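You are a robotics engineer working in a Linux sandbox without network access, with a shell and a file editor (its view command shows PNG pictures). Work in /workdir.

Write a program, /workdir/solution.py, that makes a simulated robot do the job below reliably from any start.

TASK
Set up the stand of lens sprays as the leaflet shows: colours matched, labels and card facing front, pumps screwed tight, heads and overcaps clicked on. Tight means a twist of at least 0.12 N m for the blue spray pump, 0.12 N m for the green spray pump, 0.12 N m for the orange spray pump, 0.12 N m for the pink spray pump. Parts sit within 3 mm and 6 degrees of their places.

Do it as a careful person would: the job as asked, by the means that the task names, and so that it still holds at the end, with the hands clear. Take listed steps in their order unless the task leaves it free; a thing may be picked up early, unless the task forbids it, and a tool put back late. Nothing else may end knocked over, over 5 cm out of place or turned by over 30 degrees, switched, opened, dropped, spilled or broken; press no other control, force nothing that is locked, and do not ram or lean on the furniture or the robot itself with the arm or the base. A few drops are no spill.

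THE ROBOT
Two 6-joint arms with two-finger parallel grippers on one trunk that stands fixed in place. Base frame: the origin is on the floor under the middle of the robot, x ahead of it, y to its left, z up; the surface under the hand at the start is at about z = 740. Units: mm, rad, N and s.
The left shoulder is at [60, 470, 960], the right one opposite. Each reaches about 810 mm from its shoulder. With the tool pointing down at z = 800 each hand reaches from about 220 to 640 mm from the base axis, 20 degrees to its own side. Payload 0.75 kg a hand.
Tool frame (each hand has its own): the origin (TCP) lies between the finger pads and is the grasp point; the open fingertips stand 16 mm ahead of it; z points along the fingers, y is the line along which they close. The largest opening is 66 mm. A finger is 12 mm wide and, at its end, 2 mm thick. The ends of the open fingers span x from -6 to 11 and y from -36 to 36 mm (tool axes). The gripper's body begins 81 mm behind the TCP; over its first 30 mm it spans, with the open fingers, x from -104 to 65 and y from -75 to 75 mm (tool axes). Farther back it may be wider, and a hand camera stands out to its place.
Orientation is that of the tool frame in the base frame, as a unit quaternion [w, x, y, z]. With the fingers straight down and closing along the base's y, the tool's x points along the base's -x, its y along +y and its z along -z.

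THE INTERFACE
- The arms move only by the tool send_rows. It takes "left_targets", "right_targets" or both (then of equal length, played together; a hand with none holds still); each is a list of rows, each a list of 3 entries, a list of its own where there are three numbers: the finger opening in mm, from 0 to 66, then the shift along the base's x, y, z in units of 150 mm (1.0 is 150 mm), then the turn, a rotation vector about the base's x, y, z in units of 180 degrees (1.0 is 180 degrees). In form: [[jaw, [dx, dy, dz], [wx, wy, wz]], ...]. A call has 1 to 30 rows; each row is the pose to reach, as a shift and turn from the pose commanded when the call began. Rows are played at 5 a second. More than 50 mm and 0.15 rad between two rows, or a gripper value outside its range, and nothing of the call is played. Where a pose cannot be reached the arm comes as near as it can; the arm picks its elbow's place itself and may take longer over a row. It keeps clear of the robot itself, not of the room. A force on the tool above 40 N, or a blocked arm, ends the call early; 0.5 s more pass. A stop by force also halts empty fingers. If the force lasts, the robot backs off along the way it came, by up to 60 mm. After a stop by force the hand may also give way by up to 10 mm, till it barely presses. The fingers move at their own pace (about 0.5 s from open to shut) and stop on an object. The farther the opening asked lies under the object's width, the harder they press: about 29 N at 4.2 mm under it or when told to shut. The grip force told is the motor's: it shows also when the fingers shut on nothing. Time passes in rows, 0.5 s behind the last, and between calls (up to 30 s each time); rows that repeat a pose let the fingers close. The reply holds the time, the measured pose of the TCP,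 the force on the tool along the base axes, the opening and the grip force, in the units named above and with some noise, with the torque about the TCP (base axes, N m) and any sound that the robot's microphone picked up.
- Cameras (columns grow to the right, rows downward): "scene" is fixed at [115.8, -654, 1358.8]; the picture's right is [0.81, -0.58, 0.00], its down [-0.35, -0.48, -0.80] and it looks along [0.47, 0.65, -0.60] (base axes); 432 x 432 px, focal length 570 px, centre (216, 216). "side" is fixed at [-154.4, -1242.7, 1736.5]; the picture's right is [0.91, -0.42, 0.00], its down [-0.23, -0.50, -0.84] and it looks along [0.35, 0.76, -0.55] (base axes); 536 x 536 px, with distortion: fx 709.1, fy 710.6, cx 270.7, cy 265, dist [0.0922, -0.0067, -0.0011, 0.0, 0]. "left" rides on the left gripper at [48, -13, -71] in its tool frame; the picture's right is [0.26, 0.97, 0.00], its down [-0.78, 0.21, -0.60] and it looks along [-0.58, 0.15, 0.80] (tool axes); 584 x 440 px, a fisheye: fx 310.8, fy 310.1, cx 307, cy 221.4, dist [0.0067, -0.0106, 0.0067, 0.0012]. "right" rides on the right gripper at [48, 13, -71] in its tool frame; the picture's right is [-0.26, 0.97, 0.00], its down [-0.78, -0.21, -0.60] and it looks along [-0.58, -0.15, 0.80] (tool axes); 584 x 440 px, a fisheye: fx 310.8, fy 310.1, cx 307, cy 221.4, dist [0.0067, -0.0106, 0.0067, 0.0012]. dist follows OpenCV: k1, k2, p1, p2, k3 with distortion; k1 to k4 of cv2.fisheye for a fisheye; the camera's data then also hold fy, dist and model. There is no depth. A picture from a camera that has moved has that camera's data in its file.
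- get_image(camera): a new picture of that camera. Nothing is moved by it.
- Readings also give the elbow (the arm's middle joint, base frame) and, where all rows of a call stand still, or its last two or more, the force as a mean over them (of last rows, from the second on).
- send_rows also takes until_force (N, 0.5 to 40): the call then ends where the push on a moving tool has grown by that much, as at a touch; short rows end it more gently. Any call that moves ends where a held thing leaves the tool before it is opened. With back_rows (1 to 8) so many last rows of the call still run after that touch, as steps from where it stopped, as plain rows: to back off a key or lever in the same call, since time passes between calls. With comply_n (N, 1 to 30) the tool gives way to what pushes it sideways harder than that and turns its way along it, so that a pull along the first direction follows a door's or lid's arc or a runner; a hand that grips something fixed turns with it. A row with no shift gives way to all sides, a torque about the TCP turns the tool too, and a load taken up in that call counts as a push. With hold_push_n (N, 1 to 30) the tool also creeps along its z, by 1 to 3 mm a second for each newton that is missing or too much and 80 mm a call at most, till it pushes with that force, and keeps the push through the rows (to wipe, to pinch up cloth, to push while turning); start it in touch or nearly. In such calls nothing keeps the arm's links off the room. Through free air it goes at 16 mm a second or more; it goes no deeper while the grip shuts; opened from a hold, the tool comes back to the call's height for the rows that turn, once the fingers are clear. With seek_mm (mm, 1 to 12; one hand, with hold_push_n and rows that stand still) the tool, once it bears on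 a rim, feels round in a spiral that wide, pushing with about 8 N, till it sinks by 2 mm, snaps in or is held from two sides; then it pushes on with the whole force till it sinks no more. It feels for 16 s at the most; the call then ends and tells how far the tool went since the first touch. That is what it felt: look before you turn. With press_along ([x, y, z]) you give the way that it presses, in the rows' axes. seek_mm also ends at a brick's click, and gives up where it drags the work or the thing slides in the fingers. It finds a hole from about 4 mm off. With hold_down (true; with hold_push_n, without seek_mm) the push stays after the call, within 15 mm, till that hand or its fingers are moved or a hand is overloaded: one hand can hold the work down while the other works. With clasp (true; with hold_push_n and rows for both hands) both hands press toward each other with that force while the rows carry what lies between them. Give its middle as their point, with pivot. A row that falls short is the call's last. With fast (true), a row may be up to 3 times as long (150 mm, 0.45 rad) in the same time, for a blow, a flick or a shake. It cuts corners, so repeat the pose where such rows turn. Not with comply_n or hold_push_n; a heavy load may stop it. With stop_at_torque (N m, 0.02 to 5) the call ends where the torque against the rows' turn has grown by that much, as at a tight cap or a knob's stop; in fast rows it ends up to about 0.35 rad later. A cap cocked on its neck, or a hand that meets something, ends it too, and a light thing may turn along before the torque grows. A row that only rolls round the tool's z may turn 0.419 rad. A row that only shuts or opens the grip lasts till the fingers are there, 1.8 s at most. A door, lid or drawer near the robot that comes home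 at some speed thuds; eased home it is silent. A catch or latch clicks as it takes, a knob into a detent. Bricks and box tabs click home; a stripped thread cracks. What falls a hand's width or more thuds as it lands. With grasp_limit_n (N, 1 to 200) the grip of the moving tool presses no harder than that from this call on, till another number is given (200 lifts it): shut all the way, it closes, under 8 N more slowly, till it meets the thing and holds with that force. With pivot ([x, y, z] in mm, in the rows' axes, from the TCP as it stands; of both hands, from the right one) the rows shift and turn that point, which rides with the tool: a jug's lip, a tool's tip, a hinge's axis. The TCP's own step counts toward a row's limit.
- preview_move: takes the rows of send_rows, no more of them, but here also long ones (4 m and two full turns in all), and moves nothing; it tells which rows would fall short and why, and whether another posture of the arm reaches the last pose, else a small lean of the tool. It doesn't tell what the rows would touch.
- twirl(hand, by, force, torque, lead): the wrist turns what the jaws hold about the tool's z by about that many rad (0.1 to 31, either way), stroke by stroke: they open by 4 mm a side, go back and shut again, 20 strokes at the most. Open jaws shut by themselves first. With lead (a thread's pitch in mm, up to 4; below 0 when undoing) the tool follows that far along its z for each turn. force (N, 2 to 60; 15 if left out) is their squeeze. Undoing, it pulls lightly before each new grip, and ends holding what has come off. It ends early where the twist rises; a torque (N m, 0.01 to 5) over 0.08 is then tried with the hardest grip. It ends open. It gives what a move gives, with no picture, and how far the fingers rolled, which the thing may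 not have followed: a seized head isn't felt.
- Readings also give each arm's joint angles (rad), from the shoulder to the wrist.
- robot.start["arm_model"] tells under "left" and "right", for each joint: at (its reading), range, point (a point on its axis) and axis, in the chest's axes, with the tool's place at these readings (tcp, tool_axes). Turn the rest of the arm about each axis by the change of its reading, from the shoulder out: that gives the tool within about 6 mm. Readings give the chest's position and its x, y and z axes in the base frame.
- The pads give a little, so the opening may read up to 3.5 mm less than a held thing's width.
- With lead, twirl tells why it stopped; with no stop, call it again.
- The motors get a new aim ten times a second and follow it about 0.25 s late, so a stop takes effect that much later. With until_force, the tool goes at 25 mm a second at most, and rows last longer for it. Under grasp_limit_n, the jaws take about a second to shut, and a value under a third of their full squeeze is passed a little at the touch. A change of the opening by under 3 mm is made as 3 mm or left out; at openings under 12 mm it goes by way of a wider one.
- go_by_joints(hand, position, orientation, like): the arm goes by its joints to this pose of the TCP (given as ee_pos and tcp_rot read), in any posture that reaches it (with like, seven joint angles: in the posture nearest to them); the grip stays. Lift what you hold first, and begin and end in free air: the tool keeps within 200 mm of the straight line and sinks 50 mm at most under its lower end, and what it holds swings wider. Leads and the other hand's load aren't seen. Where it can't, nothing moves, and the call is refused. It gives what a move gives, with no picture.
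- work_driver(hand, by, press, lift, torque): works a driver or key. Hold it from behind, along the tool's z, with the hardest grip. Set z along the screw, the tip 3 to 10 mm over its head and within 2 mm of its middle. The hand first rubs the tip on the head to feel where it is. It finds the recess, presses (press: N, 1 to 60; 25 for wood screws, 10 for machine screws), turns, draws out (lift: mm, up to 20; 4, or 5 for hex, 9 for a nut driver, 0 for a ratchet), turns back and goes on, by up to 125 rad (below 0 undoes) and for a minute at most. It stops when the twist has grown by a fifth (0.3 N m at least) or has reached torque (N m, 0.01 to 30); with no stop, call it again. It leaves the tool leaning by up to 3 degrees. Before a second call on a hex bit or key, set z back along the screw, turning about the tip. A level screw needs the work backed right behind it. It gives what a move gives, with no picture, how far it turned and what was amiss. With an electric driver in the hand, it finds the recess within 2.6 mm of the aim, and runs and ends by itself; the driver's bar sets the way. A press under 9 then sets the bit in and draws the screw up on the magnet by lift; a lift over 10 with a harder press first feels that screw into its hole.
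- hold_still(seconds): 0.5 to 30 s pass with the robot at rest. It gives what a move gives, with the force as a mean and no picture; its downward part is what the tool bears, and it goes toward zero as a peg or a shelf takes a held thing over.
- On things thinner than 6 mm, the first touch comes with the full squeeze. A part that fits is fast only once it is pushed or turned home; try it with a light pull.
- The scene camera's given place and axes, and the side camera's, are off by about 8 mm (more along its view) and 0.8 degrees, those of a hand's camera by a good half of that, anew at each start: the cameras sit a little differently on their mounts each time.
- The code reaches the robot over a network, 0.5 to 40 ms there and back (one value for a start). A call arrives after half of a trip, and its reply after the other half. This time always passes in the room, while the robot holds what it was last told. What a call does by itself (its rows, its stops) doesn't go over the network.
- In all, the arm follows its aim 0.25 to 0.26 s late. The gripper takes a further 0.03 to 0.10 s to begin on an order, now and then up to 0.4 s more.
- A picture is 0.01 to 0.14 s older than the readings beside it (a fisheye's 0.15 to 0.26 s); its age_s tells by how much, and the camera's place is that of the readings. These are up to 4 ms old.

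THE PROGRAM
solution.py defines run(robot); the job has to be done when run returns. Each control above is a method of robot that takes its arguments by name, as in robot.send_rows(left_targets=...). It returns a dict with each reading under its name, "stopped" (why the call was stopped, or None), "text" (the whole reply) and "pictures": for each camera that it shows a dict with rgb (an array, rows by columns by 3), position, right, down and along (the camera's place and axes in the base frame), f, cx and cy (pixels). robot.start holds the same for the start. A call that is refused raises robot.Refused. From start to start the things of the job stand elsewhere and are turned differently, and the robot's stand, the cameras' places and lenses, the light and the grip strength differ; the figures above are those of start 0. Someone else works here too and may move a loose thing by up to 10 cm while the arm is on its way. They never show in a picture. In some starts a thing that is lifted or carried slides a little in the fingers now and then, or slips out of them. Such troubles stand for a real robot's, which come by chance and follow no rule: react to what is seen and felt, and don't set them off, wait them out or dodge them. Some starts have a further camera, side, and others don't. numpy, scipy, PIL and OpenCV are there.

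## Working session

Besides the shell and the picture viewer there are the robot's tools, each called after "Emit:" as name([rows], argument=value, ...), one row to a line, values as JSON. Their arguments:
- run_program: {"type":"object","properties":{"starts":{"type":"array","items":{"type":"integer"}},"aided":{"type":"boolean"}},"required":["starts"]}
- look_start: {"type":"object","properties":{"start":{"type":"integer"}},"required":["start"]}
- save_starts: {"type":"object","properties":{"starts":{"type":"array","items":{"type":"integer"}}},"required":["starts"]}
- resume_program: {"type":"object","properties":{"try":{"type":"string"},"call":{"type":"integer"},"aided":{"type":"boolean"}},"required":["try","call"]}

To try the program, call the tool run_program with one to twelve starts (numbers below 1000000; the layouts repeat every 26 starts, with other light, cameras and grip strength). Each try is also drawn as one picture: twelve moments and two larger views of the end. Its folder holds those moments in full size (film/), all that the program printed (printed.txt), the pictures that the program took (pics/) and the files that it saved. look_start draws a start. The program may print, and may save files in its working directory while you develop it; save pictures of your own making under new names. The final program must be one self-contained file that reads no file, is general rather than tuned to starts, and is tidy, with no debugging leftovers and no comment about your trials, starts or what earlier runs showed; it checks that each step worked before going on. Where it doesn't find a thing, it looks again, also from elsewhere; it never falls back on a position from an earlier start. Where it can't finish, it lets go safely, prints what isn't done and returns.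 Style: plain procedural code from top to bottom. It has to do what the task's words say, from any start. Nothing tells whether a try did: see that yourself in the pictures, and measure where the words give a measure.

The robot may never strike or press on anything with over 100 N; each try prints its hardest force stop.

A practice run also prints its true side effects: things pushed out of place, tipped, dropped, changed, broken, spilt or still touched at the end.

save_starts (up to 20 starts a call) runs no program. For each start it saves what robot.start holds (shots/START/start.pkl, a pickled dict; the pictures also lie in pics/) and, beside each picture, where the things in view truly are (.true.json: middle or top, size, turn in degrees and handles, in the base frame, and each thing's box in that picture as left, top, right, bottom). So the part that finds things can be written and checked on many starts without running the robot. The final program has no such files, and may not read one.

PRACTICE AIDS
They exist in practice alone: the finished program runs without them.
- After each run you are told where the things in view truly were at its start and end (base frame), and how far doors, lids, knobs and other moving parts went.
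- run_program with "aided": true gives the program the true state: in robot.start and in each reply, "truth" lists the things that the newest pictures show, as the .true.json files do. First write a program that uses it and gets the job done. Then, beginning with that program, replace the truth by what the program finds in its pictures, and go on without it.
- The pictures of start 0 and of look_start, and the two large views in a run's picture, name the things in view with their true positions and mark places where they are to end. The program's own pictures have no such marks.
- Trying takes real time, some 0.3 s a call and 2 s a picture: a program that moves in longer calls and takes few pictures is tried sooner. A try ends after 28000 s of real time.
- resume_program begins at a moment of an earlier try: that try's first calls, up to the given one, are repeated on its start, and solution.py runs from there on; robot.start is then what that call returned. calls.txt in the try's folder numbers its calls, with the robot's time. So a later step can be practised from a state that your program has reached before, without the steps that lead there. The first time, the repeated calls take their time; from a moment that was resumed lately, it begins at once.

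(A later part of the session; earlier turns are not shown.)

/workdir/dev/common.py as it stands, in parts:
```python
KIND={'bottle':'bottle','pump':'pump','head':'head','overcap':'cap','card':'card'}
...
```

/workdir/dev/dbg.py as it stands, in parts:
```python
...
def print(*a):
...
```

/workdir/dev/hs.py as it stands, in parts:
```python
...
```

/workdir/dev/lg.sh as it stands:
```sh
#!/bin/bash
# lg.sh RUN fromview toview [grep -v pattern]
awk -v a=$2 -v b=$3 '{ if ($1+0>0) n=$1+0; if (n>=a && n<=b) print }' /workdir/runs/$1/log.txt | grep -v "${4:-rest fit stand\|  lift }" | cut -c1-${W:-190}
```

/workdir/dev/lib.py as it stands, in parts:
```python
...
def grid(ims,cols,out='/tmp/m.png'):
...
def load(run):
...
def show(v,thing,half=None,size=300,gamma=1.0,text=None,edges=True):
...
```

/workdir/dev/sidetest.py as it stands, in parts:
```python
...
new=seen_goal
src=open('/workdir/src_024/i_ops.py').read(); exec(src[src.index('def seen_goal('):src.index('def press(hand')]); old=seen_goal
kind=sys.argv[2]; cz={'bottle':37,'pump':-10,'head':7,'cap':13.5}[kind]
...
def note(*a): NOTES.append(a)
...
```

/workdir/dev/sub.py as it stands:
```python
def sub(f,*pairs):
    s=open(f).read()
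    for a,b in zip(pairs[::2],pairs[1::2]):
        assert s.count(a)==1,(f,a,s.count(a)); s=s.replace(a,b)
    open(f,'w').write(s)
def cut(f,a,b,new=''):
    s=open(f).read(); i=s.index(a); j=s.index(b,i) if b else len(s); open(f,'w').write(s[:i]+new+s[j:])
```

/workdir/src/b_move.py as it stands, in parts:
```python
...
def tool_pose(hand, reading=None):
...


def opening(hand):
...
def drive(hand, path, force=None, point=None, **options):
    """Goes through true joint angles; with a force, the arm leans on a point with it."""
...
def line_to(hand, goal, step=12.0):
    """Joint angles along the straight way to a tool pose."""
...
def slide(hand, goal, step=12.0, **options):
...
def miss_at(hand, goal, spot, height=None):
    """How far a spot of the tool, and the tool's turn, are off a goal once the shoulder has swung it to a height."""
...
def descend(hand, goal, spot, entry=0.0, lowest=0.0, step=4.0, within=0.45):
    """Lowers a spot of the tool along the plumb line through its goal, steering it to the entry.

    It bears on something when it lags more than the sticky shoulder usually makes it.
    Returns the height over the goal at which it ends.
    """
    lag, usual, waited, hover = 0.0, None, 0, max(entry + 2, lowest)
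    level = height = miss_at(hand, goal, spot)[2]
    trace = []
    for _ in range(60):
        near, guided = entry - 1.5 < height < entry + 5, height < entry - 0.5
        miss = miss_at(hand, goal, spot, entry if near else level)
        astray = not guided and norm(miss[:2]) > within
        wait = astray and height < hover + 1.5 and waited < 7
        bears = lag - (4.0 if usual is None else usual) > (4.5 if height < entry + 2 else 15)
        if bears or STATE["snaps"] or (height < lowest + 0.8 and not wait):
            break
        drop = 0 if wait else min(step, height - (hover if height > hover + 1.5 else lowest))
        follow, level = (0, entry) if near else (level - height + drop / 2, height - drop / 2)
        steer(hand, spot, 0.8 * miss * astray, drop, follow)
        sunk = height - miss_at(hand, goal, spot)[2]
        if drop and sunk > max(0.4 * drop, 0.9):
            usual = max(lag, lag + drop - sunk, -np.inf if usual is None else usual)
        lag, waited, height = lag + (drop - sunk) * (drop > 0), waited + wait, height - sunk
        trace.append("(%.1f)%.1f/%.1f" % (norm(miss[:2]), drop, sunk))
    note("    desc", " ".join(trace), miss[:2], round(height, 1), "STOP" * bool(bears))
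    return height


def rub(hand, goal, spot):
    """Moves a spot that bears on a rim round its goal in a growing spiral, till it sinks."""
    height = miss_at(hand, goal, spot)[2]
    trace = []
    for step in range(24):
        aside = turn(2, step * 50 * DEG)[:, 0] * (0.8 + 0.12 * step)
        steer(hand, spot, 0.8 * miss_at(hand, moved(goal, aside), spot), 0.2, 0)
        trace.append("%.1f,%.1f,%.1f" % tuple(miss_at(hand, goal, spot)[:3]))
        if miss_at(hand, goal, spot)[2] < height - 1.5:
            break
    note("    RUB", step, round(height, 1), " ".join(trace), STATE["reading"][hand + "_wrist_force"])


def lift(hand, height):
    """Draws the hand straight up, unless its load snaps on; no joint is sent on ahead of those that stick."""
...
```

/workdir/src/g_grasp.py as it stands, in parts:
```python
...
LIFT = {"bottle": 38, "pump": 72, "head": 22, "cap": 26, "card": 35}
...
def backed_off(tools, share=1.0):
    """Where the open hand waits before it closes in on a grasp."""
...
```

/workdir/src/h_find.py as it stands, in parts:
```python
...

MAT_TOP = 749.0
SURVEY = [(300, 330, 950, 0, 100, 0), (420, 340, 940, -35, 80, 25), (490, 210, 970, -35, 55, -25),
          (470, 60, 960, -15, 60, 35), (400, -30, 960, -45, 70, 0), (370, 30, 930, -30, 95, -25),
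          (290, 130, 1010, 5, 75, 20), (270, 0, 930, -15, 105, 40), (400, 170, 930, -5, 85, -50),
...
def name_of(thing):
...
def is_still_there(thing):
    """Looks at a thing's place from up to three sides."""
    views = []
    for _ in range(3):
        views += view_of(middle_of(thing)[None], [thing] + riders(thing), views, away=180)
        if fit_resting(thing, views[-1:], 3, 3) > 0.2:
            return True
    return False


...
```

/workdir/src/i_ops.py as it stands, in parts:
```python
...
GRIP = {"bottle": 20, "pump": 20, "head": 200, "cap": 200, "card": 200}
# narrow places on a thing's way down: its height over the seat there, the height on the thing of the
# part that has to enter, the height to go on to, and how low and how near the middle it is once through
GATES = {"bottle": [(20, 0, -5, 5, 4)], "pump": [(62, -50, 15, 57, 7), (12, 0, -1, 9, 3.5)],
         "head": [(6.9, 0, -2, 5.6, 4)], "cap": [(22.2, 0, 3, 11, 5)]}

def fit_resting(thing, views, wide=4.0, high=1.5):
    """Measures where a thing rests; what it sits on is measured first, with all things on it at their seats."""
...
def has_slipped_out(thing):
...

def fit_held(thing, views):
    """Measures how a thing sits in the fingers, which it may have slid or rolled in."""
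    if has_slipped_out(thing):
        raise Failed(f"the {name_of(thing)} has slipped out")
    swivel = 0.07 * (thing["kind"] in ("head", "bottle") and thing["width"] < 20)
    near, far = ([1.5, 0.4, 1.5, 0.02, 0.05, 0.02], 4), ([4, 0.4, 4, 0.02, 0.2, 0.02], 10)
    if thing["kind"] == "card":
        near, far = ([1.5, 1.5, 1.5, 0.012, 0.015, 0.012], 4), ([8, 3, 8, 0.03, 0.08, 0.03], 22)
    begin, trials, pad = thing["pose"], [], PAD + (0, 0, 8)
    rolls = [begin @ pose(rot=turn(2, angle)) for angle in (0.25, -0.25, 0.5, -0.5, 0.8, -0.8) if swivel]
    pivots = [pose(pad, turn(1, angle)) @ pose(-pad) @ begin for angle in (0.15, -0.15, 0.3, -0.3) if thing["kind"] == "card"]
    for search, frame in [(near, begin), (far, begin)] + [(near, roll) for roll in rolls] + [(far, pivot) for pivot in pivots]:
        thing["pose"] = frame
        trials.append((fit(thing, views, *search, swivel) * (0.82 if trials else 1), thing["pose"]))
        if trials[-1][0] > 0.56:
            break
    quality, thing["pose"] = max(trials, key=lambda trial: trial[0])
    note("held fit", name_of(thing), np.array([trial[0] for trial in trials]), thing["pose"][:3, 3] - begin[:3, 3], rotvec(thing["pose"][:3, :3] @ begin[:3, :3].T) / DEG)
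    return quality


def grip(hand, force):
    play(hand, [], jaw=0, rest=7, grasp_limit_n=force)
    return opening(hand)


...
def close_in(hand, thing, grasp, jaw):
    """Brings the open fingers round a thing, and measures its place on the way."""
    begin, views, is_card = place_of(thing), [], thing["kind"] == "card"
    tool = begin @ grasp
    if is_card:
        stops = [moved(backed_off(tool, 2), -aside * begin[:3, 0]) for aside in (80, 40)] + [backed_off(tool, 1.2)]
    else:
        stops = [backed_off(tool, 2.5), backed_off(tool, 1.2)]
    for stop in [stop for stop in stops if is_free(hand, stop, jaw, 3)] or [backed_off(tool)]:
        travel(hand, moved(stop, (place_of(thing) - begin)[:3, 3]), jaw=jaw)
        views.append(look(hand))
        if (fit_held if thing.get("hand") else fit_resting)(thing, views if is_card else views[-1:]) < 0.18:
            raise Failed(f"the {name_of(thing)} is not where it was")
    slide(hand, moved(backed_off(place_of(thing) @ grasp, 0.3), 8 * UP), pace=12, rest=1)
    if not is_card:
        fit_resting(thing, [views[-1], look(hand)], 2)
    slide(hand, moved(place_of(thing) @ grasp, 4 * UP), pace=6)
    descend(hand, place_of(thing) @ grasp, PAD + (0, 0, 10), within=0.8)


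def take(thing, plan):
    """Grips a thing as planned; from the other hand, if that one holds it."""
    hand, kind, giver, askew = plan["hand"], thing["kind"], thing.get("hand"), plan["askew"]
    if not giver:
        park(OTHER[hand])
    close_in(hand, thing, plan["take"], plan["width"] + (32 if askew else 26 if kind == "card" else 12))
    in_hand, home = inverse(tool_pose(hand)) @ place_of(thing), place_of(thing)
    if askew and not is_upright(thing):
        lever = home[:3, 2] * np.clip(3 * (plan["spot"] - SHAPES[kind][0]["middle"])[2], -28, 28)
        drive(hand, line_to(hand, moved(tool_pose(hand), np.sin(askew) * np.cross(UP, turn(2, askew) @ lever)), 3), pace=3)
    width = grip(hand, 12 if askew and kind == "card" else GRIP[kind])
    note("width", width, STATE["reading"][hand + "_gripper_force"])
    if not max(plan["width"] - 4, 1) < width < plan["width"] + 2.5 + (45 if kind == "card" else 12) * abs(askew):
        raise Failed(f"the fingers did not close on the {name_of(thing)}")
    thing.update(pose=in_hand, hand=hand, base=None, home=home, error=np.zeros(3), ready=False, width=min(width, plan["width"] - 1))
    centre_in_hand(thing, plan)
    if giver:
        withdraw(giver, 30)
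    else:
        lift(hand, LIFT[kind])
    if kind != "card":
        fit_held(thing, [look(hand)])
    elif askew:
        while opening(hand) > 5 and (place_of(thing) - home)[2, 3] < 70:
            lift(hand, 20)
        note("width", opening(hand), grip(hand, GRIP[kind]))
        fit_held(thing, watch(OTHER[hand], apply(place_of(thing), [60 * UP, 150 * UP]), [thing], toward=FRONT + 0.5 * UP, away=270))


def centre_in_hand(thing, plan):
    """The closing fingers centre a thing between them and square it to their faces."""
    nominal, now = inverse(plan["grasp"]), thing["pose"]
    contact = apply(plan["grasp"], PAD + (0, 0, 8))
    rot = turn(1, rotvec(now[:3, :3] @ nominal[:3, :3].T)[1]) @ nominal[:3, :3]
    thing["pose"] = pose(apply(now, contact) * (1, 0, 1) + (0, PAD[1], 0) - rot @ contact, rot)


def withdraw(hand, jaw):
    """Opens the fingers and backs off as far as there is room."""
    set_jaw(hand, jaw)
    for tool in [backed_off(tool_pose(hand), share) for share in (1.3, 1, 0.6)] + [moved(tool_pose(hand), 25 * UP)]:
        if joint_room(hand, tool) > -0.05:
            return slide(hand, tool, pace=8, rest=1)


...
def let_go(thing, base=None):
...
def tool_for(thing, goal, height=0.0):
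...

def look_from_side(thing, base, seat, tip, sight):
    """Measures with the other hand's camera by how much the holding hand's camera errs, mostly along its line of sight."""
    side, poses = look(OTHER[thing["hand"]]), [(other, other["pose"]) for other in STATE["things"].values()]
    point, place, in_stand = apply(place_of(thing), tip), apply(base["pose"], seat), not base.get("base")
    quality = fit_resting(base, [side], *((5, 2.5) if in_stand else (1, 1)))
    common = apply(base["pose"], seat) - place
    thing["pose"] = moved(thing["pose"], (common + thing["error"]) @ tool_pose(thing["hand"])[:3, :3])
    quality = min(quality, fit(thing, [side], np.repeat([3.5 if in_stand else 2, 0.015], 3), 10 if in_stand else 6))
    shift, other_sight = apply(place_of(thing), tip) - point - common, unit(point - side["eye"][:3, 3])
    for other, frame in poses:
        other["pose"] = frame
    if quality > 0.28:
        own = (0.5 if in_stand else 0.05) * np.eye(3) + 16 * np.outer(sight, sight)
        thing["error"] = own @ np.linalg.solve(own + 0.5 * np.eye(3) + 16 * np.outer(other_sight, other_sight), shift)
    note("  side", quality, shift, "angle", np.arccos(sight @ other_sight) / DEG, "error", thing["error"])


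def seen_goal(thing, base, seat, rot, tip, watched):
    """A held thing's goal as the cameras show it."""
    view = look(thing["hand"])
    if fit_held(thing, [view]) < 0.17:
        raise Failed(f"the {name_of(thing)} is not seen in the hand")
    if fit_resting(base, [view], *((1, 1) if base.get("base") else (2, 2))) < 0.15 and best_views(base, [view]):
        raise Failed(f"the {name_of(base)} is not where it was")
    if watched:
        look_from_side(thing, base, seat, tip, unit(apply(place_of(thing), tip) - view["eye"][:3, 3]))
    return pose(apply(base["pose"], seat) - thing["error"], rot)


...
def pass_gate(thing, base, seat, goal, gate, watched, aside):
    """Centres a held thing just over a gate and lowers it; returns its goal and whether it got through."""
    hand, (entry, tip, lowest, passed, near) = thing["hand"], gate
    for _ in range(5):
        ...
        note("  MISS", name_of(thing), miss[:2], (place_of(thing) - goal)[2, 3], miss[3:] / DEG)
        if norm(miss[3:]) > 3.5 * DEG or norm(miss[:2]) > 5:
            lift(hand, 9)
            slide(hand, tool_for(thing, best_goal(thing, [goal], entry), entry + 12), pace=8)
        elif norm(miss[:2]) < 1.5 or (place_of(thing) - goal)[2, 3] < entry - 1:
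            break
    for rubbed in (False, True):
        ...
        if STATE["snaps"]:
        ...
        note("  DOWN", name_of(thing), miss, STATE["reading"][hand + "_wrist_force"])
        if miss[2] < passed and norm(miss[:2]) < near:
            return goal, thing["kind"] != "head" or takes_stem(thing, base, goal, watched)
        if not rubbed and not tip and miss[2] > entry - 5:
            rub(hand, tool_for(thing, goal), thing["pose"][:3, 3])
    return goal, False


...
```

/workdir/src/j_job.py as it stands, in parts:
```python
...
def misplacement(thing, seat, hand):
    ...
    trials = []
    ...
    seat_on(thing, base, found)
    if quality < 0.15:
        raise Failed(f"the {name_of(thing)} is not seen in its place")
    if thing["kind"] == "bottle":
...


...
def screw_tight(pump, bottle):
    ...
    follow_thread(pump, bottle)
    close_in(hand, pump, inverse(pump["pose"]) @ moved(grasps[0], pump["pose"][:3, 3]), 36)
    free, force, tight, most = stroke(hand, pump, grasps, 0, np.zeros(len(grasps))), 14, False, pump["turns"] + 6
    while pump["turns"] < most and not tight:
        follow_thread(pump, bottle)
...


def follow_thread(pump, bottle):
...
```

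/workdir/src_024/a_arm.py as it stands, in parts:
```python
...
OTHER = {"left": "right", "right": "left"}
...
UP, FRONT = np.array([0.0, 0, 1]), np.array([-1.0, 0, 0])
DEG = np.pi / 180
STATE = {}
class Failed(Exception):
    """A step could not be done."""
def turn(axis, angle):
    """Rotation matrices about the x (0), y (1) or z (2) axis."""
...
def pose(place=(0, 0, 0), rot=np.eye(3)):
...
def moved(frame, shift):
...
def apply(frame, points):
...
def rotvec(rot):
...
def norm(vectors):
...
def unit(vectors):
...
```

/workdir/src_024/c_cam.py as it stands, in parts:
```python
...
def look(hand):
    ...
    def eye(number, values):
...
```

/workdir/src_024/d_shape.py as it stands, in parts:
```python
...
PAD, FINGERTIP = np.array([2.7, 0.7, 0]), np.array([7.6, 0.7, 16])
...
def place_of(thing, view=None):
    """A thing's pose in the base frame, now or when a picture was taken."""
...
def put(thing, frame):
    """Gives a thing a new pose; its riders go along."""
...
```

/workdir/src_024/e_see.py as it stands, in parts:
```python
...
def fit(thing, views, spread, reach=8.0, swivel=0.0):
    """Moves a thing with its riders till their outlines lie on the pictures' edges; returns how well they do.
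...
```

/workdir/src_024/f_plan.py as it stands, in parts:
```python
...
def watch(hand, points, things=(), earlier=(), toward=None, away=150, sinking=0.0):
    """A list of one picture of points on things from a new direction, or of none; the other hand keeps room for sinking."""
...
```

View /tmp/m.png

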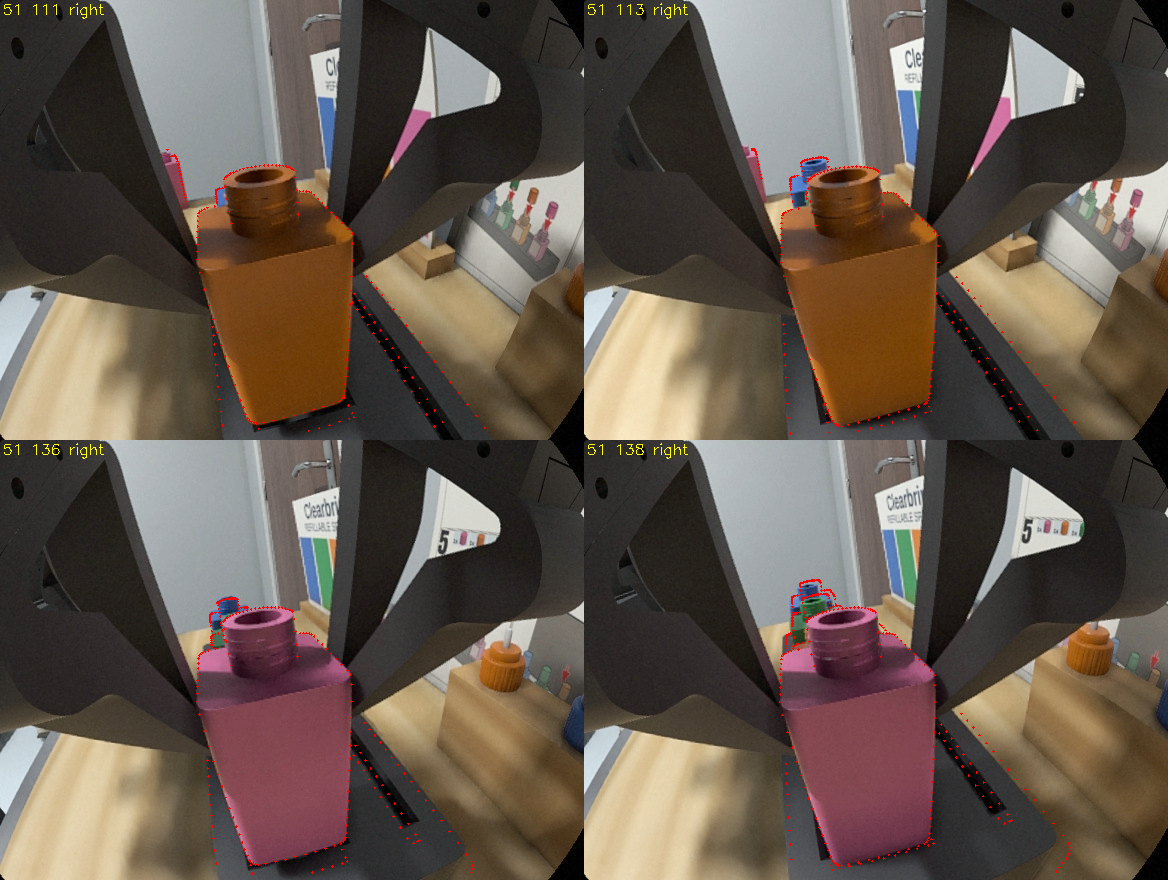

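```bash
cd /workdir/src && cat > /tmp/e2.py <<'EOF'
exec(open('/workdir/dev/sub.py').read())
cut('i_ops.py','def look_from_side(','def seen_goal(',"""def look_from_side(thing, base, seat, tip, sight):
    \"\"\"Measures with the other hand's camera by how much the holding hand's camera errs, mostly along its line of sight.\"\"\"
    side, poses = look(OTHER[thing["hand"]]), [(other, other["pose"]) for other in STATE["things"].values()]
    point, place, in_stand = apply(place_of(thing), tip), apply(base["pose"], seat), not base.get("base")
    base_quality = fit_resting(base, [side], *((5, 2.5) if in_stand else (1, 1)))
    common, held, trials = apply(base["pose"], seat) - place, thing["pose"], []
    for guess in [common + thing["error"]] + [0 * UP] * in_stand:
        thing["pose"] = moved(held, guess @ tool_pose(thing["hand"])[:3, :3])
        trials.append((fit(thing, [side], [2, 2, 2, 0.015, 0.015, 0.015], 6), apply(place_of(thing), tip) - point - common))
    (quality, shift), other_sight = max(trials, key=lambda trial: trial[0]), unit(point - side["eye"][:3, 3])
    for other, frame in poses:
        other["pose"] = frame
    if min(quality, base_quality) > 0.28:
        own = (0.5 if in_stand else 0.05) * np.eye(3) + 16 * np.outer(sight, sight)
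        thing["error"] = own @ np.linalg.solve(own + 0.5 * np.eye(3) + 16 * np.outer(other_sight, other_sight), shift)
    note("  side", min(quality, base_quality), shift, "angle", np.arccos(sight @ other_sight) / DEG, "error", thing["error"])
    if in_stand and norm(thing["error"]) > 3.5:
        put(base, moved(base["pose"], -thing["error"]))
        thing["error"] = np.zeros(3)


""")
# gates, rubbing
sub('i_ops.py','"head": [(6.9, 0, -2, 5.6, 4)], "cap": [(22.2, 0, 3, 11, 5)]}','"head": [(6.9, 0, -2, 5.6, 3.4)], "cap": [(22.2, 0, 8, 14, 5)]}',
"""        if norm(miss[3:]) > 3.5 * DEG or norm(miss[:2]) > 5:
""","""        over = (place_of(thing) - goal)[2, 3] - entry
        if norm(miss[3:]) > 3.5 * DEG or norm(miss[:2]) > (2.5 if -1.5 < over < 1 else 5):
""",
"""        elif norm(miss[:2]) < 1.5 or (place_of(thing) - goal)[2, 3] < entry - 1:
""","""        elif norm(miss[:2]) < 1.5 or over < -1:
""",
"""        if miss[2] < passed and norm(miss[:2]) < near:
""","""        if miss[2] < passed and norm(miss[:2]) < (near if miss[2] < passed - 1.4 else near / 2):
""",
"""        if not rubbed and not tip and miss[2] > entry - 5:
            rub(hand, tool_for(thing, goal), thing["pose"][:3, 3])
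""","""        if not rubbed and not tip and miss[2] > entry - 5:
            if not rub(hand, tool_for(thing, goal), thing["pose"][:3, 3]) and thing["kind"] in ("bottle", "pump"):
                break
""")
sub('b_move.py','''in a growing spiral, till it sinks."""''','''in a growing spiral; tells whether it sinks."""''',
"""        if miss_at(hand, goal, spot)[2] < height - 1.5:
            break
    note("    RUB", step, round(height, 1), " ".join(trace), STATE["reading"][hand + "_wrist_force"])
""","""        if miss_at(hand, goal, spot)[2] < height - 1.5:
            break
    note("    RUB", step, round(height, 1), " ".join(trace), STATE["reading"][hand + "_wrist_force"])
    return miss_at(hand, goal, spot)[2] < height - 1.5
""",
"""        if bears or STATE["snaps"] or (height""","""        skids = guided and lowest < 0 and norm(miss[:2]) > 6
        if bears or skids or STATE["snaps"] or (height""",
'''"STOP" * bool(bears))''','''"STOP" * bool(bears), "SKID" * bool(skids))''')
EOF
python3 /tmp/e2.py; cd ..; python3 dev/sidetest.py 024 bottle 51 46 36 32; python3 dev/hs.py head 024 | cut -c1-200 | head -60; python3 dev/hs.py cap 024 | cut -c1-160 | head -50
```

```text
32|b| 0.51(-0.4 -1.0 -2.0) 0.51(-0.5 -1.5 -1.8) 0.44( 0.3 -0.3 -2.9)| 0.51(-0.5 -1.0 -2.2) 0.51(-0.6 -1.7 -1.8) 0.49( 0.2 -0.2 -2.7)
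32|g| 0.39( 2.1  0.3 -3.7) 0.34( 2.8 -0.2 -3.7) 0.14( 1.2  0.6 -3.8)| 0.39( 2.2  0.4 -3.6) 0.34( 2.7 -0.1 -4.3) 0.17( 1.1  0.8 -4.4)
32|o| 0.38( 1.0  2.3 -2.0) 0.38( 1.2 -0.2 -3.3) 0.37( 0.6  1.8 -1.6)| 0.38( 0.8  2.3 -2.3) 0.38( 1.1 -0.1 -3.2) 0.37( 0.2  1.8 -1.7)
32|p| 0.29( 2.5  1.3 -1.8) 0.26( 2.6 -0.2 -2.1) 0.33( 1.1  1.7 -0.2)| 0.34(-1.1  1.3  0.7) 0.33(-0.0  0.1  0.2) 0.33(-0.7  1.8  0.9)
36|b| 0.56( 1.8 -1.2 -2.6) 0.54( 1.3 -2.7 -1.7) 0.48( 0.7 -0.9 -1.9)| 0.56( 2.0 -1.1 -2.5) 0.55( 1.5 -2.6 -1.6) 0.46( 0.8 -0.8 -1.8)
36|g| 0.50( 1.1  0.7 -2.0) 0.50( 0.3  0.3 -0.8) 0.38( 1.0 -0.5 -1.9)| 0.50( 1.0  0.8 -2.1) 0.50( 0.3  0.4 -1.1) 0.38( 0.7 -0.1 -2.3)
36|o| 0.44(-0.1 -0.3 -2.1) 0.44(-1.1  0.3 -2.8) 0.37(-0.4 -1.3 -2.4)| 0.44(-0.4 -0.4 -2.3) 0.44(-0.9  0.2 -2.6) 0.39(-2.3 -0.9 -1.1)
36|p| 0.36( 0.1 -0.2 -0.9) 0.35(-0.8 -0.6 -1.4) 0.32(-0.3 -1.0 -2.6)| 0.36(-0.0 -0.3 -1.0) 0.35(-0.6 -0.3 -1.1) 0.32( 0.0 -0.6 -2.2)
46|b| 0.50( 2.4 -0.9 -3.3) 0.57( 1.8 -1.6 -2.5) 0.57( 2.2 -0.6 -3.0)| 0.51( 2.7 -0.9 -3.3) 0.57( 1.8 -1.7 -2.4) 0.57( 2.2 -0.6 -3.0)
46|o| 0.55( 1.7 -1.2 -2.1) 0.55( 1.4 -0.9 -2.9) 0.40(-0.4 -0.9 -1.8)| 0.55( 1.7 -1.2 -2.1) 0.55( 1.3 -0.9 -2.9) 0.40(-0.4 -0.7 -1.6)
46|p| 0.50(-0.1 -0.6 -2.8) 0.55( 1.3 -0.4 -2.3) 0.50( 0.5 -1.2 -2.2)| 0.50(-0.1 -0.7 -3.0) 0.55( 1.1 -0.5 -2.5) 0.50( 0.3 -1.4 -2.4)
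46|g| 0.39(-0.3 -0.6 -2.1) 0.37( 0.1 -0.6 -1.4) 0.35( 0.9 -3.1  2.3)| 0.39(-0.4 -0.5 -2.1) 0.37(-0.0 -0.5 -1.4) 0.35(-0.2 -2.0  1.1)
51|b| 0.61( 2.1 -2.3 -2.1) 0.61( 1.9 -1.8 -1.6) 0.42( 2.0 -1.6 -2.9)| 0.61( 2.0 -2.3 -2.2) 0.61( 1.8 -1.7 -1.7) 0.48( 2.0 -1.3 -2.2)
51|g| 0.56(-16.9 25.6 41.6) 0.54(-16.7 25.0 41.7) 0.52(-17.1 24.2 42.3)| 0.56(-16.9 25.5 41.6) 0.54(-16.8 24.9 41.7) 0.53(-17.1 24.1 42.4)
51|g| 0.49( 1.5 -1.1 -3.2) 0.48( 0.8 -0.7 -1.6) 0.48( 1.5  0.7 -1.8)| 0.49( 1.6 -0.9 -3.1) 0.48( 0.7  0.2 -3.0) 0.48( 1.1  0.3 -2.4)
51|o| 0.21( 1.2  6.5 -1.5) 0.32( 0.9  2.6  2.1) 0.33( 0.4  2.3  0.4)| 0.42(-0.3  2.3  0.7) 0.41(-0.1  1.7  0.1) 0.41(-0.2  1.4 -0.3)
51|p| 0.14(-0.2 -31.7 56.7) 0.15(-0.5 -32.5 59.3) 0.27(-0.2 -34.0 57.9)| 0.35(-2.0 -35.7 58.5) 0.32(-2.3 -37.1 59.4) 0.34(-1.7 -37.0 58.8)
51|p| 0.10( 0.5  6.1 -2.1) 0.12( 0.1  6.2 -1.5) 0.06(-1.0  6.0 -0.4)| 0.11( 0.5  6.1 -2.1) 0.15( 0.1  6.2 -1.5) 0.06(-1.0  6.0 -0.4)
26 b !! m0.8@10.4 D0.2@5.7 RUB9 D0.4@2.6 SNAP
26 g m1.7@7.9 m0.4@8.6 D0.9@4.3 SNAP
26 o m0.1@9.8 D0.3@5.5 SNAP
26 p m0.1@9.9 D0.6@4.8 SNAP
32 b !! m0.4@7.7 D0.4@5.0 SNAP
32 g m0.3@6.5 D0.3@5.3 SNAP
32 o m0.7@9.9 D0.6@4.5 SNAP
32 p m1.2@11.9 D0.3@5.3 SNAP
35 b m1.4@10.8 D0.6@5.6 RUB23 D0.4@3.8 SNAP
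35 g m0.1@6.6 D0.2@2.4 SNAP
35 o m1.1@8.2 D0.3@5.7 RUB16 D0.3@4.0 SNAP
35 p m1.5@7.9 m2.4@8.3 m0.5@6.0 D0.8@4.9 P0.7@-5.4 TOP TOP SNAP
36 b m0.3@8.6 D0.4@5.2 SNAP
36 g m0.7@8.7 D0.2@4.7 SNAP
36 o m1.0@7.2 D2.4@6.7 RUB23 D2.1@7.0 m1.6@8.9 m2.3@8.2 m2.9@8.3 m0.4@6.8 D0.3@6.4 RUB6 D0.4@3.9 SNAP
36 p m0.7@9.8 D0.2@4.4 SNAP
38 b m0.5@10.3 D0.5@5.1 SNAP
38 g m0.2@6.4 D0.3@5.1 SNAP
38 o m0.4@7.2 D1.3@4.3 SNAP
38 p m0.3@7.0 D0.5@5.5 SNAP
41 b m0.2@8.2 D0.1@5.8 RUB11 D0.5@3.3 SNAP
41 g m0.4@7.1 D0.2@5.1 SNAP
41 o m0.5@5.9 D0.2@6.0 RUB23 D2.8@5.5 P3.6@-3.9 m0.9@6.5 !! m0.5@8.4 D1.5@-2.0 P0.6@-5.3 TOP !! TOP !! !! TOP TOP
41 p m0.7@13.1 D0.1@5.1 SNAP
44 b m0.4@10.4 D0.3@5.5 SNAP
44 g m0.5@6.6 D0.2@4.4 SNAP
44 o m0.6@6.1 D1.3@5.0 SNAP
44 p m0.6@9.1 D0.5@5.8 RUB11 D0.1@2.7 SNAP
45 b m2.5@10.6 m0.8@9.6 D0.8@4.4 SNAP
45 g m0.4@11.0 D0.4@5.9 RUB3 D0.6@4.3 SNAP
45 o m0.6@8.5 D2.0@3.9 SNAP
45 p m0.1@8.8 D0.8@4.9 SNAP
46 b !! m0.6@10.1 D0.7@4.3 SNAP
46 g m0.5@7.5 D0.3@5.5 SNAP
46 o m0.7@8.4 D0.5@4.7 SNAP
46 p m0.5@8.2 D0.1@4.8 SNAP
47 b !! m0.7@10.7 D1.0@6.0 RUB9 D0.5@4.5 SNAP
47 g m1.2@10.8 D0.5@5.5 SNAP
47 o m0.9@8.3 D1.1@6.6 RUB23 D6.0@6.3 m1.3@9.5 D2.8@6.8 RUB23 D2.5@6.5 m2.1@9.2 m0.5@7.7 D0.4@5.3 SNAP
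47 p m0.7@9.7 D0.4@4.6 SNAP
49 b m0.5@9.4 D0.5@5.1 SNAP
49 g m1.5@9.2 D2.2@3.2 SNAP
49 o m1.5@10.9 D0.7@6.6 RUB21 D0.4@3.2 SNAP
49 p m0.7@9.3 D0.9@4.7 SNAP
51 b m0.7@6.7 D0.3@4.5 SNAP
51 g m0.2@8.0 D0.9@5.5 SNAP
51 o m0.9@9.1 D0.2@6.4 RUB14 SNAP
26 b m1.4@22.3 D1.9@5.4 TOP SNAP
26 g m0.9@23.4 D1.5@4.4 TOP SNAP
26 o m0.7@24.7 D0.1@1.3 TOP SNAP
26 p m1.5@25.0 m1.2@23.1 D1.6@5.0 TOP SNAP
32 b m0.7@25.5 D1.6@4.8 TOP SNAP
32 g m0.5@25.5 D0.4@4.3 TOP SNAP
32 o m0.1@25.2 D0.8@2.5 TOP SNAP
32 p m0.2@23.6 D1.2@3.9 TOP SNAP !! !! !! !! !!
35 b m0.8@25.5 D0.6@2.2 TOP SNAP
35 g m0.2@24.3 D3.1@4.8 TOP SNAP
35 o !! m0.4@26.3 D0.9@2.5 TOP SNAP
35 p m0.3@22.9 D0.9@4.1 TOP SNAP
36 b m0.1@26.6 D1.8@5.0 TOP SNAP
36 g m0.2@26.6 D0.6@5.7 TOP SNAP
36 o m1.1@24.7 D2.0@4.9 !! !! !! !! !! !! !! !!
36 p m0.3@23.5 D2.2@5.3 TOP SNAP
38 b m1.1@21.0 D1.8@-2.7 TOP SNAP
38 g !! m1.1@21.7 D1.9@4.9 TOP SNAP
38 o m1.3@26.1 D0.4@1.9 TOP SNAP
38 p m0.5@21.1 D2.5@5.0 TOP SNAP
41 b m0.1@25.0 D1.4@1.9 TOP SNAP
41 g m1.2@26.7 D0.4@0.4 TOP SNAP
41 o m0.3@27.2 D1.9@5.5 TOP TOP TOP !! TOP TOP TOP !! !! !! !! !! !! !! !! !! !!
41 p m0.3@25.6 D0.4@4.1 TOP SNAP
44 b m1.4@23.6 D1.8@5.1 TOP TOP SNAP
44 g m0.6@26.1 D2.8@5.0 TOP SNAP
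44 o m0.3@25.7 D2.5@4.9 TOP SNAP
44 p m0.4@26.2 D2.1@5.2 TOP SNAP
45 b m0.2@22.5 D1.6@4.8 TOP SNAP
45 g m1.4@25.1 D0.6@1.0 TOP SNAP
45 o m1.0@26.0 D2.4@5.0 TOP SNAP
45 p m0.9@27.3 D0.3@1.4 TOP SNAP
46 b m0.3@24.5 D0.9@1.6 TOP SNAP
46 g m0.4@24.4 D3.2@4.4 TOP SNAP
46 o m1.6@25.2 m1.3@23.5 D0.5@1.3 TOP SNAP
46 p m0.6@22.5 D0.5@4.2 TOP SNAP
47 b m0.5@24.1 D2.5@4.7 TOP SNAP
47 g m0.7@23.9 D2.8@4.7 TOP SNAP
47 o m0.7@26.8 D0.3@3.0 TOP SNAP
47 p m1.8@22.5 m0.6@20.4 D2.1@4.2 TOP SNAP
49 b m1.2@21.7 D4.4@0.0 TOP SNAP
49 g m0.8@21.8 D0.9@1.5 TOP SNAP
49 o m1.0@24.1 D2.0@5.0 TOP SNAP
49 p m0.7@22.5 m2.4@25.9 m0.4@25.0 D2.3@5.0 TOP SNAP
51 b m0.2@22.9 D2.1@5.5 TOP SNAP
51 g m0.6@23.9 !! m0.1@24.3 D1.3@4.8 TOP SNAP
51 o m0.7@23.5 D0.1@1.3 TOP SNAP
```

```bash
cd /workdir/src && cat > /tmp/e3.py <<'EOF'
exec(open('/workdir/dev/sub.py').read())
cut('i_ops.py','def fit_held(','def grip(hand',"""def fit_held(thing, views):
    \"\"\"Measures how a thing sits in the fingers, which it may have slid, rolled or tipped in.\"\"\"
    if has_slipped_out(thing):
        raise Failed(f"the {name_of(thing)} has slipped out")
    begin, pad, is_card = thing["pose"], PAD + (0, 0, 8), thing["kind"] == "card"
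    swivel = 0.07 * (thing["kind"] in ("head", "bottle") and thing["width"] < 20)
    near, far, tips = ([1.5, 0.4, 1.5, 0.02, 0.05, 0.02], 4), ([4, 0.4, 4, 0.02, 0.2, 0.02], 10), (0.35, 0.7, 1.05)
    if is_card:
        near, far, tips = ([1.5, 1.5, 1.5, 0.012, 0.015, 0.012], 4), ([8, 3, 8, 0.03, 0.08, 0.03], 22), (0.15, 0.3)
    rolled = [begin @ pose(rot=turn(2, side * angle)) for angle in (0.25, 0.5, 0.8) for side in (1, -1) if swivel]
    tipped = [pose(pad, turn(1, side * angle)) @ pose(-pad) @ begin for angle in tips for side in (1, -1)] + [begin @ pose(8 * UP)]
    # where to start, how to search, how much the result counts, and the quality that makes the trial needless
    starts = [(begin, near, 1, 1), (begin, far, 0.82, 0.56)] + [(frame, near, 0.82, 0.46) for frame in rolled]
    starts += [(frame, far, 0.82, 0.46) if is_card else (frame, far, 0.7, 0.3) for frame in tipped]
    trials = [(0.0, begin)]
    for frame, search, weight, enough in starts:
        if max(trial[0] for trial in trials) < enough:
            thing["pose"] = frame
            trials.append((weight * fit(thing, views, *search, swivel), thing["pose"]))
    quality, thing["pose"] = max(trials, key=lambda trial: trial[0])
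    note("held fit", name_of(thing), np.array([trial[0] for trial in trials[1:]]), thing["pose"][:3, 3] - begin[:3, 3], rotvec(thing["pose"][:3, :3] @ begin[:3, :3].T) / DEG)
    return quality


""")
sub('i_ops.py',"""        if (fit_held if thing.get("hand") else fit_resting)(thing, views if is_card else views[-1:]) < 0.18:
            raise Failed(f"the {name_of(thing)} is not where it was")
    slide(hand, moved(backed_off(place_of(thing) @ grasp, 0.3), 8 * UP), pace=12, rest=1)
    if not is_card:
        fit_resting(thing, [views[-1], look(hand)], 2)
""","""        quality = (fit_held if thing.get("hand") else fit_resting)(thing, views if is_card else views[-1:])
        if quality < 0.18:
            raise Failed(f"the {name_of(thing)} is not where it was")
    slide(hand, moved(backed_off(place_of(thing) @ grasp, 0.3), 8 * UP), pace=12, rest=1)
    if not is_card and fit_resting(thing, [views[-1], look(hand)], 2) < 0.6 * quality:
        raise Failed(f"the {name_of(thing)} is no longer where it was")
""")
cut('i_ops.py','''    if giver:
        withdraw(giver, 30)''','def centre_in_hand','''    if giver:
        withdraw(giver, 30)
    elif kind == "card":
        lift_card(thing, askew)
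    else:
        lift(hand, LIFT[kind])
        fit_held(thing, [look(hand)])


def lift_card(card, askew):
    """Lifts the card out of its groove till it lies flat between the fingers; if it jams, it is let down again."""
    hand, begin = card["hand"], tool_pose(card["hand"])
    try:
        lift(hand, LIFT["card"])
        while opening(hand) > 5 and (place_of(card) - card["home"])[2, 3] < 70:
            lift(hand, 20)
    except Failed:
        drive(hand, line_to(hand, begin, 3), pace=3)
        let_go(card)
        card.update(pose=card["home"], sure=False)
        raise
    if askew:
        grip(hand, GRIP["card"])
        note("width", opening(hand))
        fit_held(card, watch(OTHER[hand], apply(place_of(card), [60 * UP, 150 * UP]), [card], toward=FRONT + 0.5 * UP, away=270))


''')
sub('j_job.py','''    if quality < 0.15:
        raise Failed(f"the {name_of(thing)} is not seen in its place")''','''    if quality < SEEN[thing["kind"]]:
        raise Failed(f"the {name_of(thing)} is not seen in its place")''',
'''pump["pose"][:3, 3]), 36)
    free, force''','''pump["pose"][:3, 3]), 36)
    follow_thread(pump, bottle)
    free, force''')
sub('h_find.py','''        if fit_resting(thing, views[-1:], 3, 3) > 0.2:''','''        if fit_resting(thing, views[-1:], 3, 3) > SEEN[thing["kind"]] + 0.03:''',
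'''MAT_TOP = 749.0
''','''MAT_TOP = 749.0
SEEN = {"bottle": 0.18, "pump": 0.18, "head": 0.27, "cap": 0.28}
''')
EOF
python3 /tmp/e3.py; cd ..; cat > dev/heldtest.py <<'EOF'
# heldtest.py RUN kind colour i,j,k : replay fit_held
exec(open('/workdir/dev/lib.py').read())
import copy
V,_=load(sys.argv[1]); who=tuple(sys.argv[2:4]); keep=None; ims=[]
for i in map(int,sys.argv[4].split(',')):
    v=V[i-1]; T=STATE['things']=copy.deepcopy(v['things']); th=T[who]
    if keep is not None: th['pose']=keep
    tool_pose=lambda h,r=None:v['hands'][h][0]; opening=lambda h:v['hands'][h][1]
    print(i,end=' '); fit_held(th,[v]); keep=th['pose']
    t=[x for x in v['truth'] or [] if x['name'].startswith(who[1]) and KIND.get(x['name'].split()[-1])==who[0]]
    print('   tilt est %.0f'%(np.arccos(place_of(th,v)[2,2])/DEG),'true',t and t[0]['tilt'])
    ims.append(show(v,th,size=240,gamma=.7,text=i))
grid(ims,5)
EOF
python3 dev/heldtest.py 024_start51 bottle pink 142,144,146,148;  python3 dev/heldtest.py 024_start41 head orange 307,309,312,315,317
```

```text
142 held fit pink bottle [0.59] [ 1.33 -0.51 -1.14] [ 0.25  2.15 -0.26]
   tilt est 2 true 3
144 held fit pink bottle [0.11 0.13 0.18 0.1  0.46] [ 13.26   0.06 -29.08] [ 0.28 41.75 -0.12]
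   tilt est 42 true 42
146 held fit pink bottle [0.67] [ 0.39 -0.14 -0.02] [0.26 0.06 0.  ]
   tilt est 32 true 32
148 held fit pink bottle [0.66] [-0.37  0.11 -0.11] [ 0.19 -0.03  0.03]
   tilt est 32 true 32
307 held fit orange head [0.5  0.41] [-0.02  0.   -0.22] [-0.09 -0.32 -0.08]
   tilt est 1 true 1
309 held fit orange head [0.22 0.16 0.18 0.07 0.1  0.09 0.11 0.09 0.23 0.16 0.06 0.14 0.07 0.43] [-13.15  -0.24  -5.28] [ -0.16 -65.15   1.12]
   tilt est 66 true 9
312 held fit orange head [0.62] [ 0.62 -0.06 -0.42] [-0.48  0.28  0.63]
   tilt est 65 true 7
315 held fit orange head [0.52 0.41] [-0.01  0.04 -0.25] [0.03 0.81 0.02]
   tilt est 67 true 8
317 held fit orange head [0.56] [-0.05  0.15  0.11] [ 0.19  0.69 -0.07]
   tilt est 66 true 8
```

View /tmp/m.png

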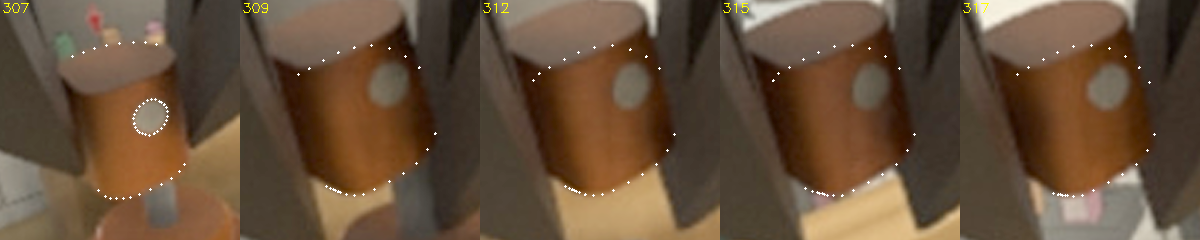

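```bash
cd /workdir/src && python3 - <<'EOF'
exec(open('/workdir/dev/sub.py').read())
sub('i_ops.py',"""    tipped = [pose(pad, turn(1, side * angle)) @ pose(-pad) @ begin for angle in tips for side in (1, -1)] + [begin @ pose(8 * UP)]
""","""    tipped = [begin @ pose(7 * UP)] + [pose(pad, turn(1, side * angle)) @ pose(-pad) @ begin for angle in TIPS[thing["kind"]] for side in (1, -1)]
""",
"""    near, far, tips = ([1.5, 0.4, 1.5, 0.02, 0.05, 0.02], 4), ([4, 0.4, 4, 0.02, 0.2, 0.02], 10), (0.35, 0.7, 1.05)
""","""    near, far = ([1.5, 0.4, 1.5, 0.02, 0.05, 0.02], 4), ([4, 0.4, 4, 0.02, 0.2, 0.02], 10)
""",
"""        near, far, tips = ([1.5, 1.5, 1.5, 0.012, 0.015, 0.012], 4), ([8, 3, 8, 0.03, 0.08, 0.03], 22), (0.15, 0.3)
""","""        near, far = ([1.5, 1.5, 1.5, 0.012, 0.015, 0.012], 4), ([8, 3, 8, 0.03, 0.08, 0.03], 22)
""",
"""# narrow places""","""TIPS = {"bottle": (0.35, 0.7, 1.05), "pump": (0.35, 0.7), "head": (0.3,), "cap": (0.35,), "card": (0.15, 0.3)}
# narrow places""")
EOF
cd ..; cat > dev/heldall.py <<'EOF'
exec(open('/workdir/dev/lib.py').read())
import copy,re
N=[]
def note(*a): N.append(a)
for d in sorted(glob.glob(f'/workdir/runs/{sys.argv[1]}_*')):
    run=d.split('/')[-1]; V,_=load(run); n=0
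    for l in open(d+'/log.txt'):
        m=re.match(r'\s*(\d+) held fit (\w+) (\w+) \[([^\]]*)\]',l)
        if not m or max(map(float,m[4].split()))>=0.3: continue
        n+=1
        if n>12: break
        i=int(m[1]); who=(m[3],m[2]); v=V[i-1]; T=STATE['things']=copy.deepcopy(v['things']); th=T[who]
        tool_pose=lambda h,r=None:v['hands'][h][0]; opening=lambda h:v['hands'][h][1]
        fit_held(th,[v]); q=N[-1][2]
        t=[x for x in v['truth'] or [] if x['name'].startswith(who[1]) and KIND.get(x['name'].split()[-1])==who[0]]
        print(run[-2:],i,*who,q[:2],q[-(1+2*len(TIPS[who[0]])):],'win',q.argmax(),'tilt %.0f'%(np.arccos(place_of(th,v)[2,2])/DEG),t and t[0]['tilt'])
EOF
python3 dev/heldall.py 024
```

```text
32 390 cap green [0.27 0.23] [0.27 0.23 0.35] win 2 tilt 3 1
35 307 cap blue [0.23 0.18] [0.15 0.11 0.21] win 0 tilt 1 2
35 376 cap pink [0.3  0.25] [0.21 0.17 0.22] win 0 tilt 2 []
36 322 cap blue [0.22 0.21] [0.17 0.18 0.16] win 0 tilt 1 1
36 359 cap orange [0.29 0.24] [0.21 0.16 0.22] win 0 tilt 1 0
36 404 cap pink [0.27 0.3 ] [0.27 0.3 ] win 1 tilt 6 []
38 300 cap blue [0.26 0.27] [0.18 0.18 0.15] win 1 tilt 16 1
41 309 head orange [0.22 0.16] [0.28 0.13 0.14] win 8 tilt 2 9
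41 312 head orange [0.12 0.09] [0.06 0.05 0.35] win 8 tilt 4 7
41 315 head orange [0.06 0.11] [0.18 0.09 0.08] win 8 tilt 1 8
41 317 head orange [0.24 0.2 ] [0.08 0.09 0.36] win 8 tilt 6 8
41 319 head orange [0.2  0.16] [0.09 0.09 0.31] win 8 tilt 5 7
41 394 cap blue [0.29 0.26] [0.17 0.22 0.24] win 0 tilt 1 2
41 505 cap pink [0.25 0.21] [0.18 0.13 0.18] win 0 tilt 2 []
44 285 head blue [0.28 0.23] [0.19 0.19 0.18] win 0 tilt 2 1
44 290 head blue [0.27 0.23] [0.12 0.15 0.14] win 0 tilt 0 0
46 383 cap green [0.27 0.17] [0.18 0.19 0.22] win 0 tilt 1 1
47 373 cap blue [0.29 0.22] [0.19 0.19 0.2 ] win 0 tilt 1 2
47 375 cap blue [0.27 0.23] [0.19 0.1  0.19] win 0 tilt 0 1
49 350 cap blue [0.22 0.26] [0.15 0.2  0.17] win 1 tilt 12 1
49 411 cap pink [0.25 0.2 ] [0.09 0.17 0.15] win 0 tilt 1 []
51 144 bottle pink [0.1  0.13] [0.1  0.13 0.12 0.26 0.1  0.45] win 5 tilt 42 42
51 146 bottle pink [0.2  0.16] [0.2  0.16 0.15 0.47] win 3 tilt 32 32
51 148 bottle pink [0.19 0.14] [0.19 0.14 0.14 0.46] win 3 tilt 32 32
51 150 bottle pink [0.24 0.17] [0.24 0.17 0.1  0.23 0.1  0.38] win 5 tilt 41 41
51 152 bottle pink [0.27 0.15] [0.27 0.15 0.17 0.14 0.13 0.3 ] win 5 tilt 47 48
51 154 bottle pink [0.23 0.16] [0.23 0.16 0.11 0.12 0.14 0.33] win 5 tilt 48 48
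51 156 bottle pink [0.24 0.12] [0.24 0.12 0.11 0.12 0.11 0.32] win 5 tilt 49 49
51 158 bottle pink [0.25 0.22] [0.25 0.22 0.12 0.12 0.1  0.31] win 5 tilt 48 48
51 160 bottle pink [0.29 0.24] [0.13 0.15 0.14 0.23 0.09 0.28 0.06] win 0 tilt 1 49
51 162 bottle pink [0.24 0.19] [0.24 0.19 0.18 0.17 0.13 0.34] win 5 tilt 46 46
51 164 bottle pink [0.28 0.23] [0.28 0.23 0.18 0.12 0.12 0.32] win 5 tilt 50 50
51 166 bottle pink [0.23 0.19] [0.19 0.15 0.15 0.15 0.23 0.08 0.44] win 7 tilt 52 53
```

```bash
cd /workdir; python3 dev/heldtest.py 024_start32 cap green 384,386,388,390; cp /tmp/m.png /tmp/a.png;  python3 dev/heldtest.py 024_start38 cap blue 296,298,300; cp /tmp/m.png /tmp/b.png; python3 -c "
import cv2,numpy as np
cv2.imwrite('/tmp/m.png',np.vstack([cv2.imread('/tmp/a.png'),cv2.imread('/tmp/b.png')]))"; W=150 dev/lg.sh 024_start32 383 393 | grep -v "rest fit"
```

```text
384 held fit green cap [0.51 0.42] [-0.38 -0.3   0.03] [ 0.09 -0.51 -0.04]
   tilt est 0 true 2
386 held fit green cap [0.49 0.44] [-0.11  0.32  0.33] [-0.38 -0.99  0.15]
   tilt est 1 true 1
388 held fit green cap [0.38 0.35] [ 0.01 -0.13 -0.29] [-0.03  0.27 -0.15]
   tilt est 1 true 1
390 held fit green cap [0.27 0.22 0.18 0.35] [0.47 0.2  0.54] [-0.58  4.25  0.67]
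   tilt est 4 true 1
296 held fit blue cap [0.39 0.32] [-0.28 -0.18 -0.27] [ 0.06 -0.24 -0.11]
   tilt est 0 true 1
298 held fit blue cap [0.34 0.28] [-0.29  0.04 -0.18] [-0.43 -0.1   0.22]
   tilt est 1 true 1
300 held fit blue cap [0.26 0.27 0.18 0.18 0.15] [ 5.02 -0.28  2.59] [-0.02 16.15 -0.01]
   tilt est 16 true 1
 383 held fit green cap [0.5  0.49] [ 0.68  0.13 -0.9 ] [-0.24 -0.06  0.17]
 383 MARK held_green_cap 2192
 384 held fit green cap [0.52 0.42] [-0.36 -0.29 -0.03] [ 0.11 -0.43 -0.04]
 385 WATCHED True
 386 held fit green cap [0.51 0.44] [-0.07  0.35  0.28] [-0.45 -0.86  0.25]
 387   side 0.53 [-0.38 -0.97 -0.05] angle 82.1 depth -0.9 rest 0.31
 387     desc (3.6)4.0/1.8 (0.9)4.0/1.7 (1.6)4.0/2.6 (0.5)4.0/5.0 (0.5)0.0/0.0 (0.5)0.0/-0.3 [-0.03  0.06] 25.3 
 388 held fit green cap [0.39 0.33] [ 0.01 -0.15 -0.28] [ 0.04  0.34 -0.22]
 389   side 0.53 [ 0.53  0.33 -0.54] angle 80.25 depth -0.22 rest 0.13
 389   MISS green cap [-0.11 -0.53] 25.48 [-0.26 -0.73  0.33]
 389     desc (0.5)0.0/0.3 (0.2)4.0/4.3 (0.4)4.0/5.6 (0.3)4.0/1.2 (0.4)4.0/3.1 (1.4)4.0/3.6 (1.3)4.0/4.5 [0.06 0.46] 2.9 
 390 held fit green cap [0.27 0.23] [ 0.42  0.29 -0.55] [-0.58  0.08  0.59]
 391   side 0.34 [-1.09 -0.72 -0.64] angle 77.78 depth -1.06 rest 1.16
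 391   DOWN green cap [-0.4   0.    4.32] [1.0, 0.9, 2.7]
 393 RESULT green cap [-0.58 -0.63  0.52] 0.88 [0.54 0.48]
 393 TOP right 60.0 45.0
```

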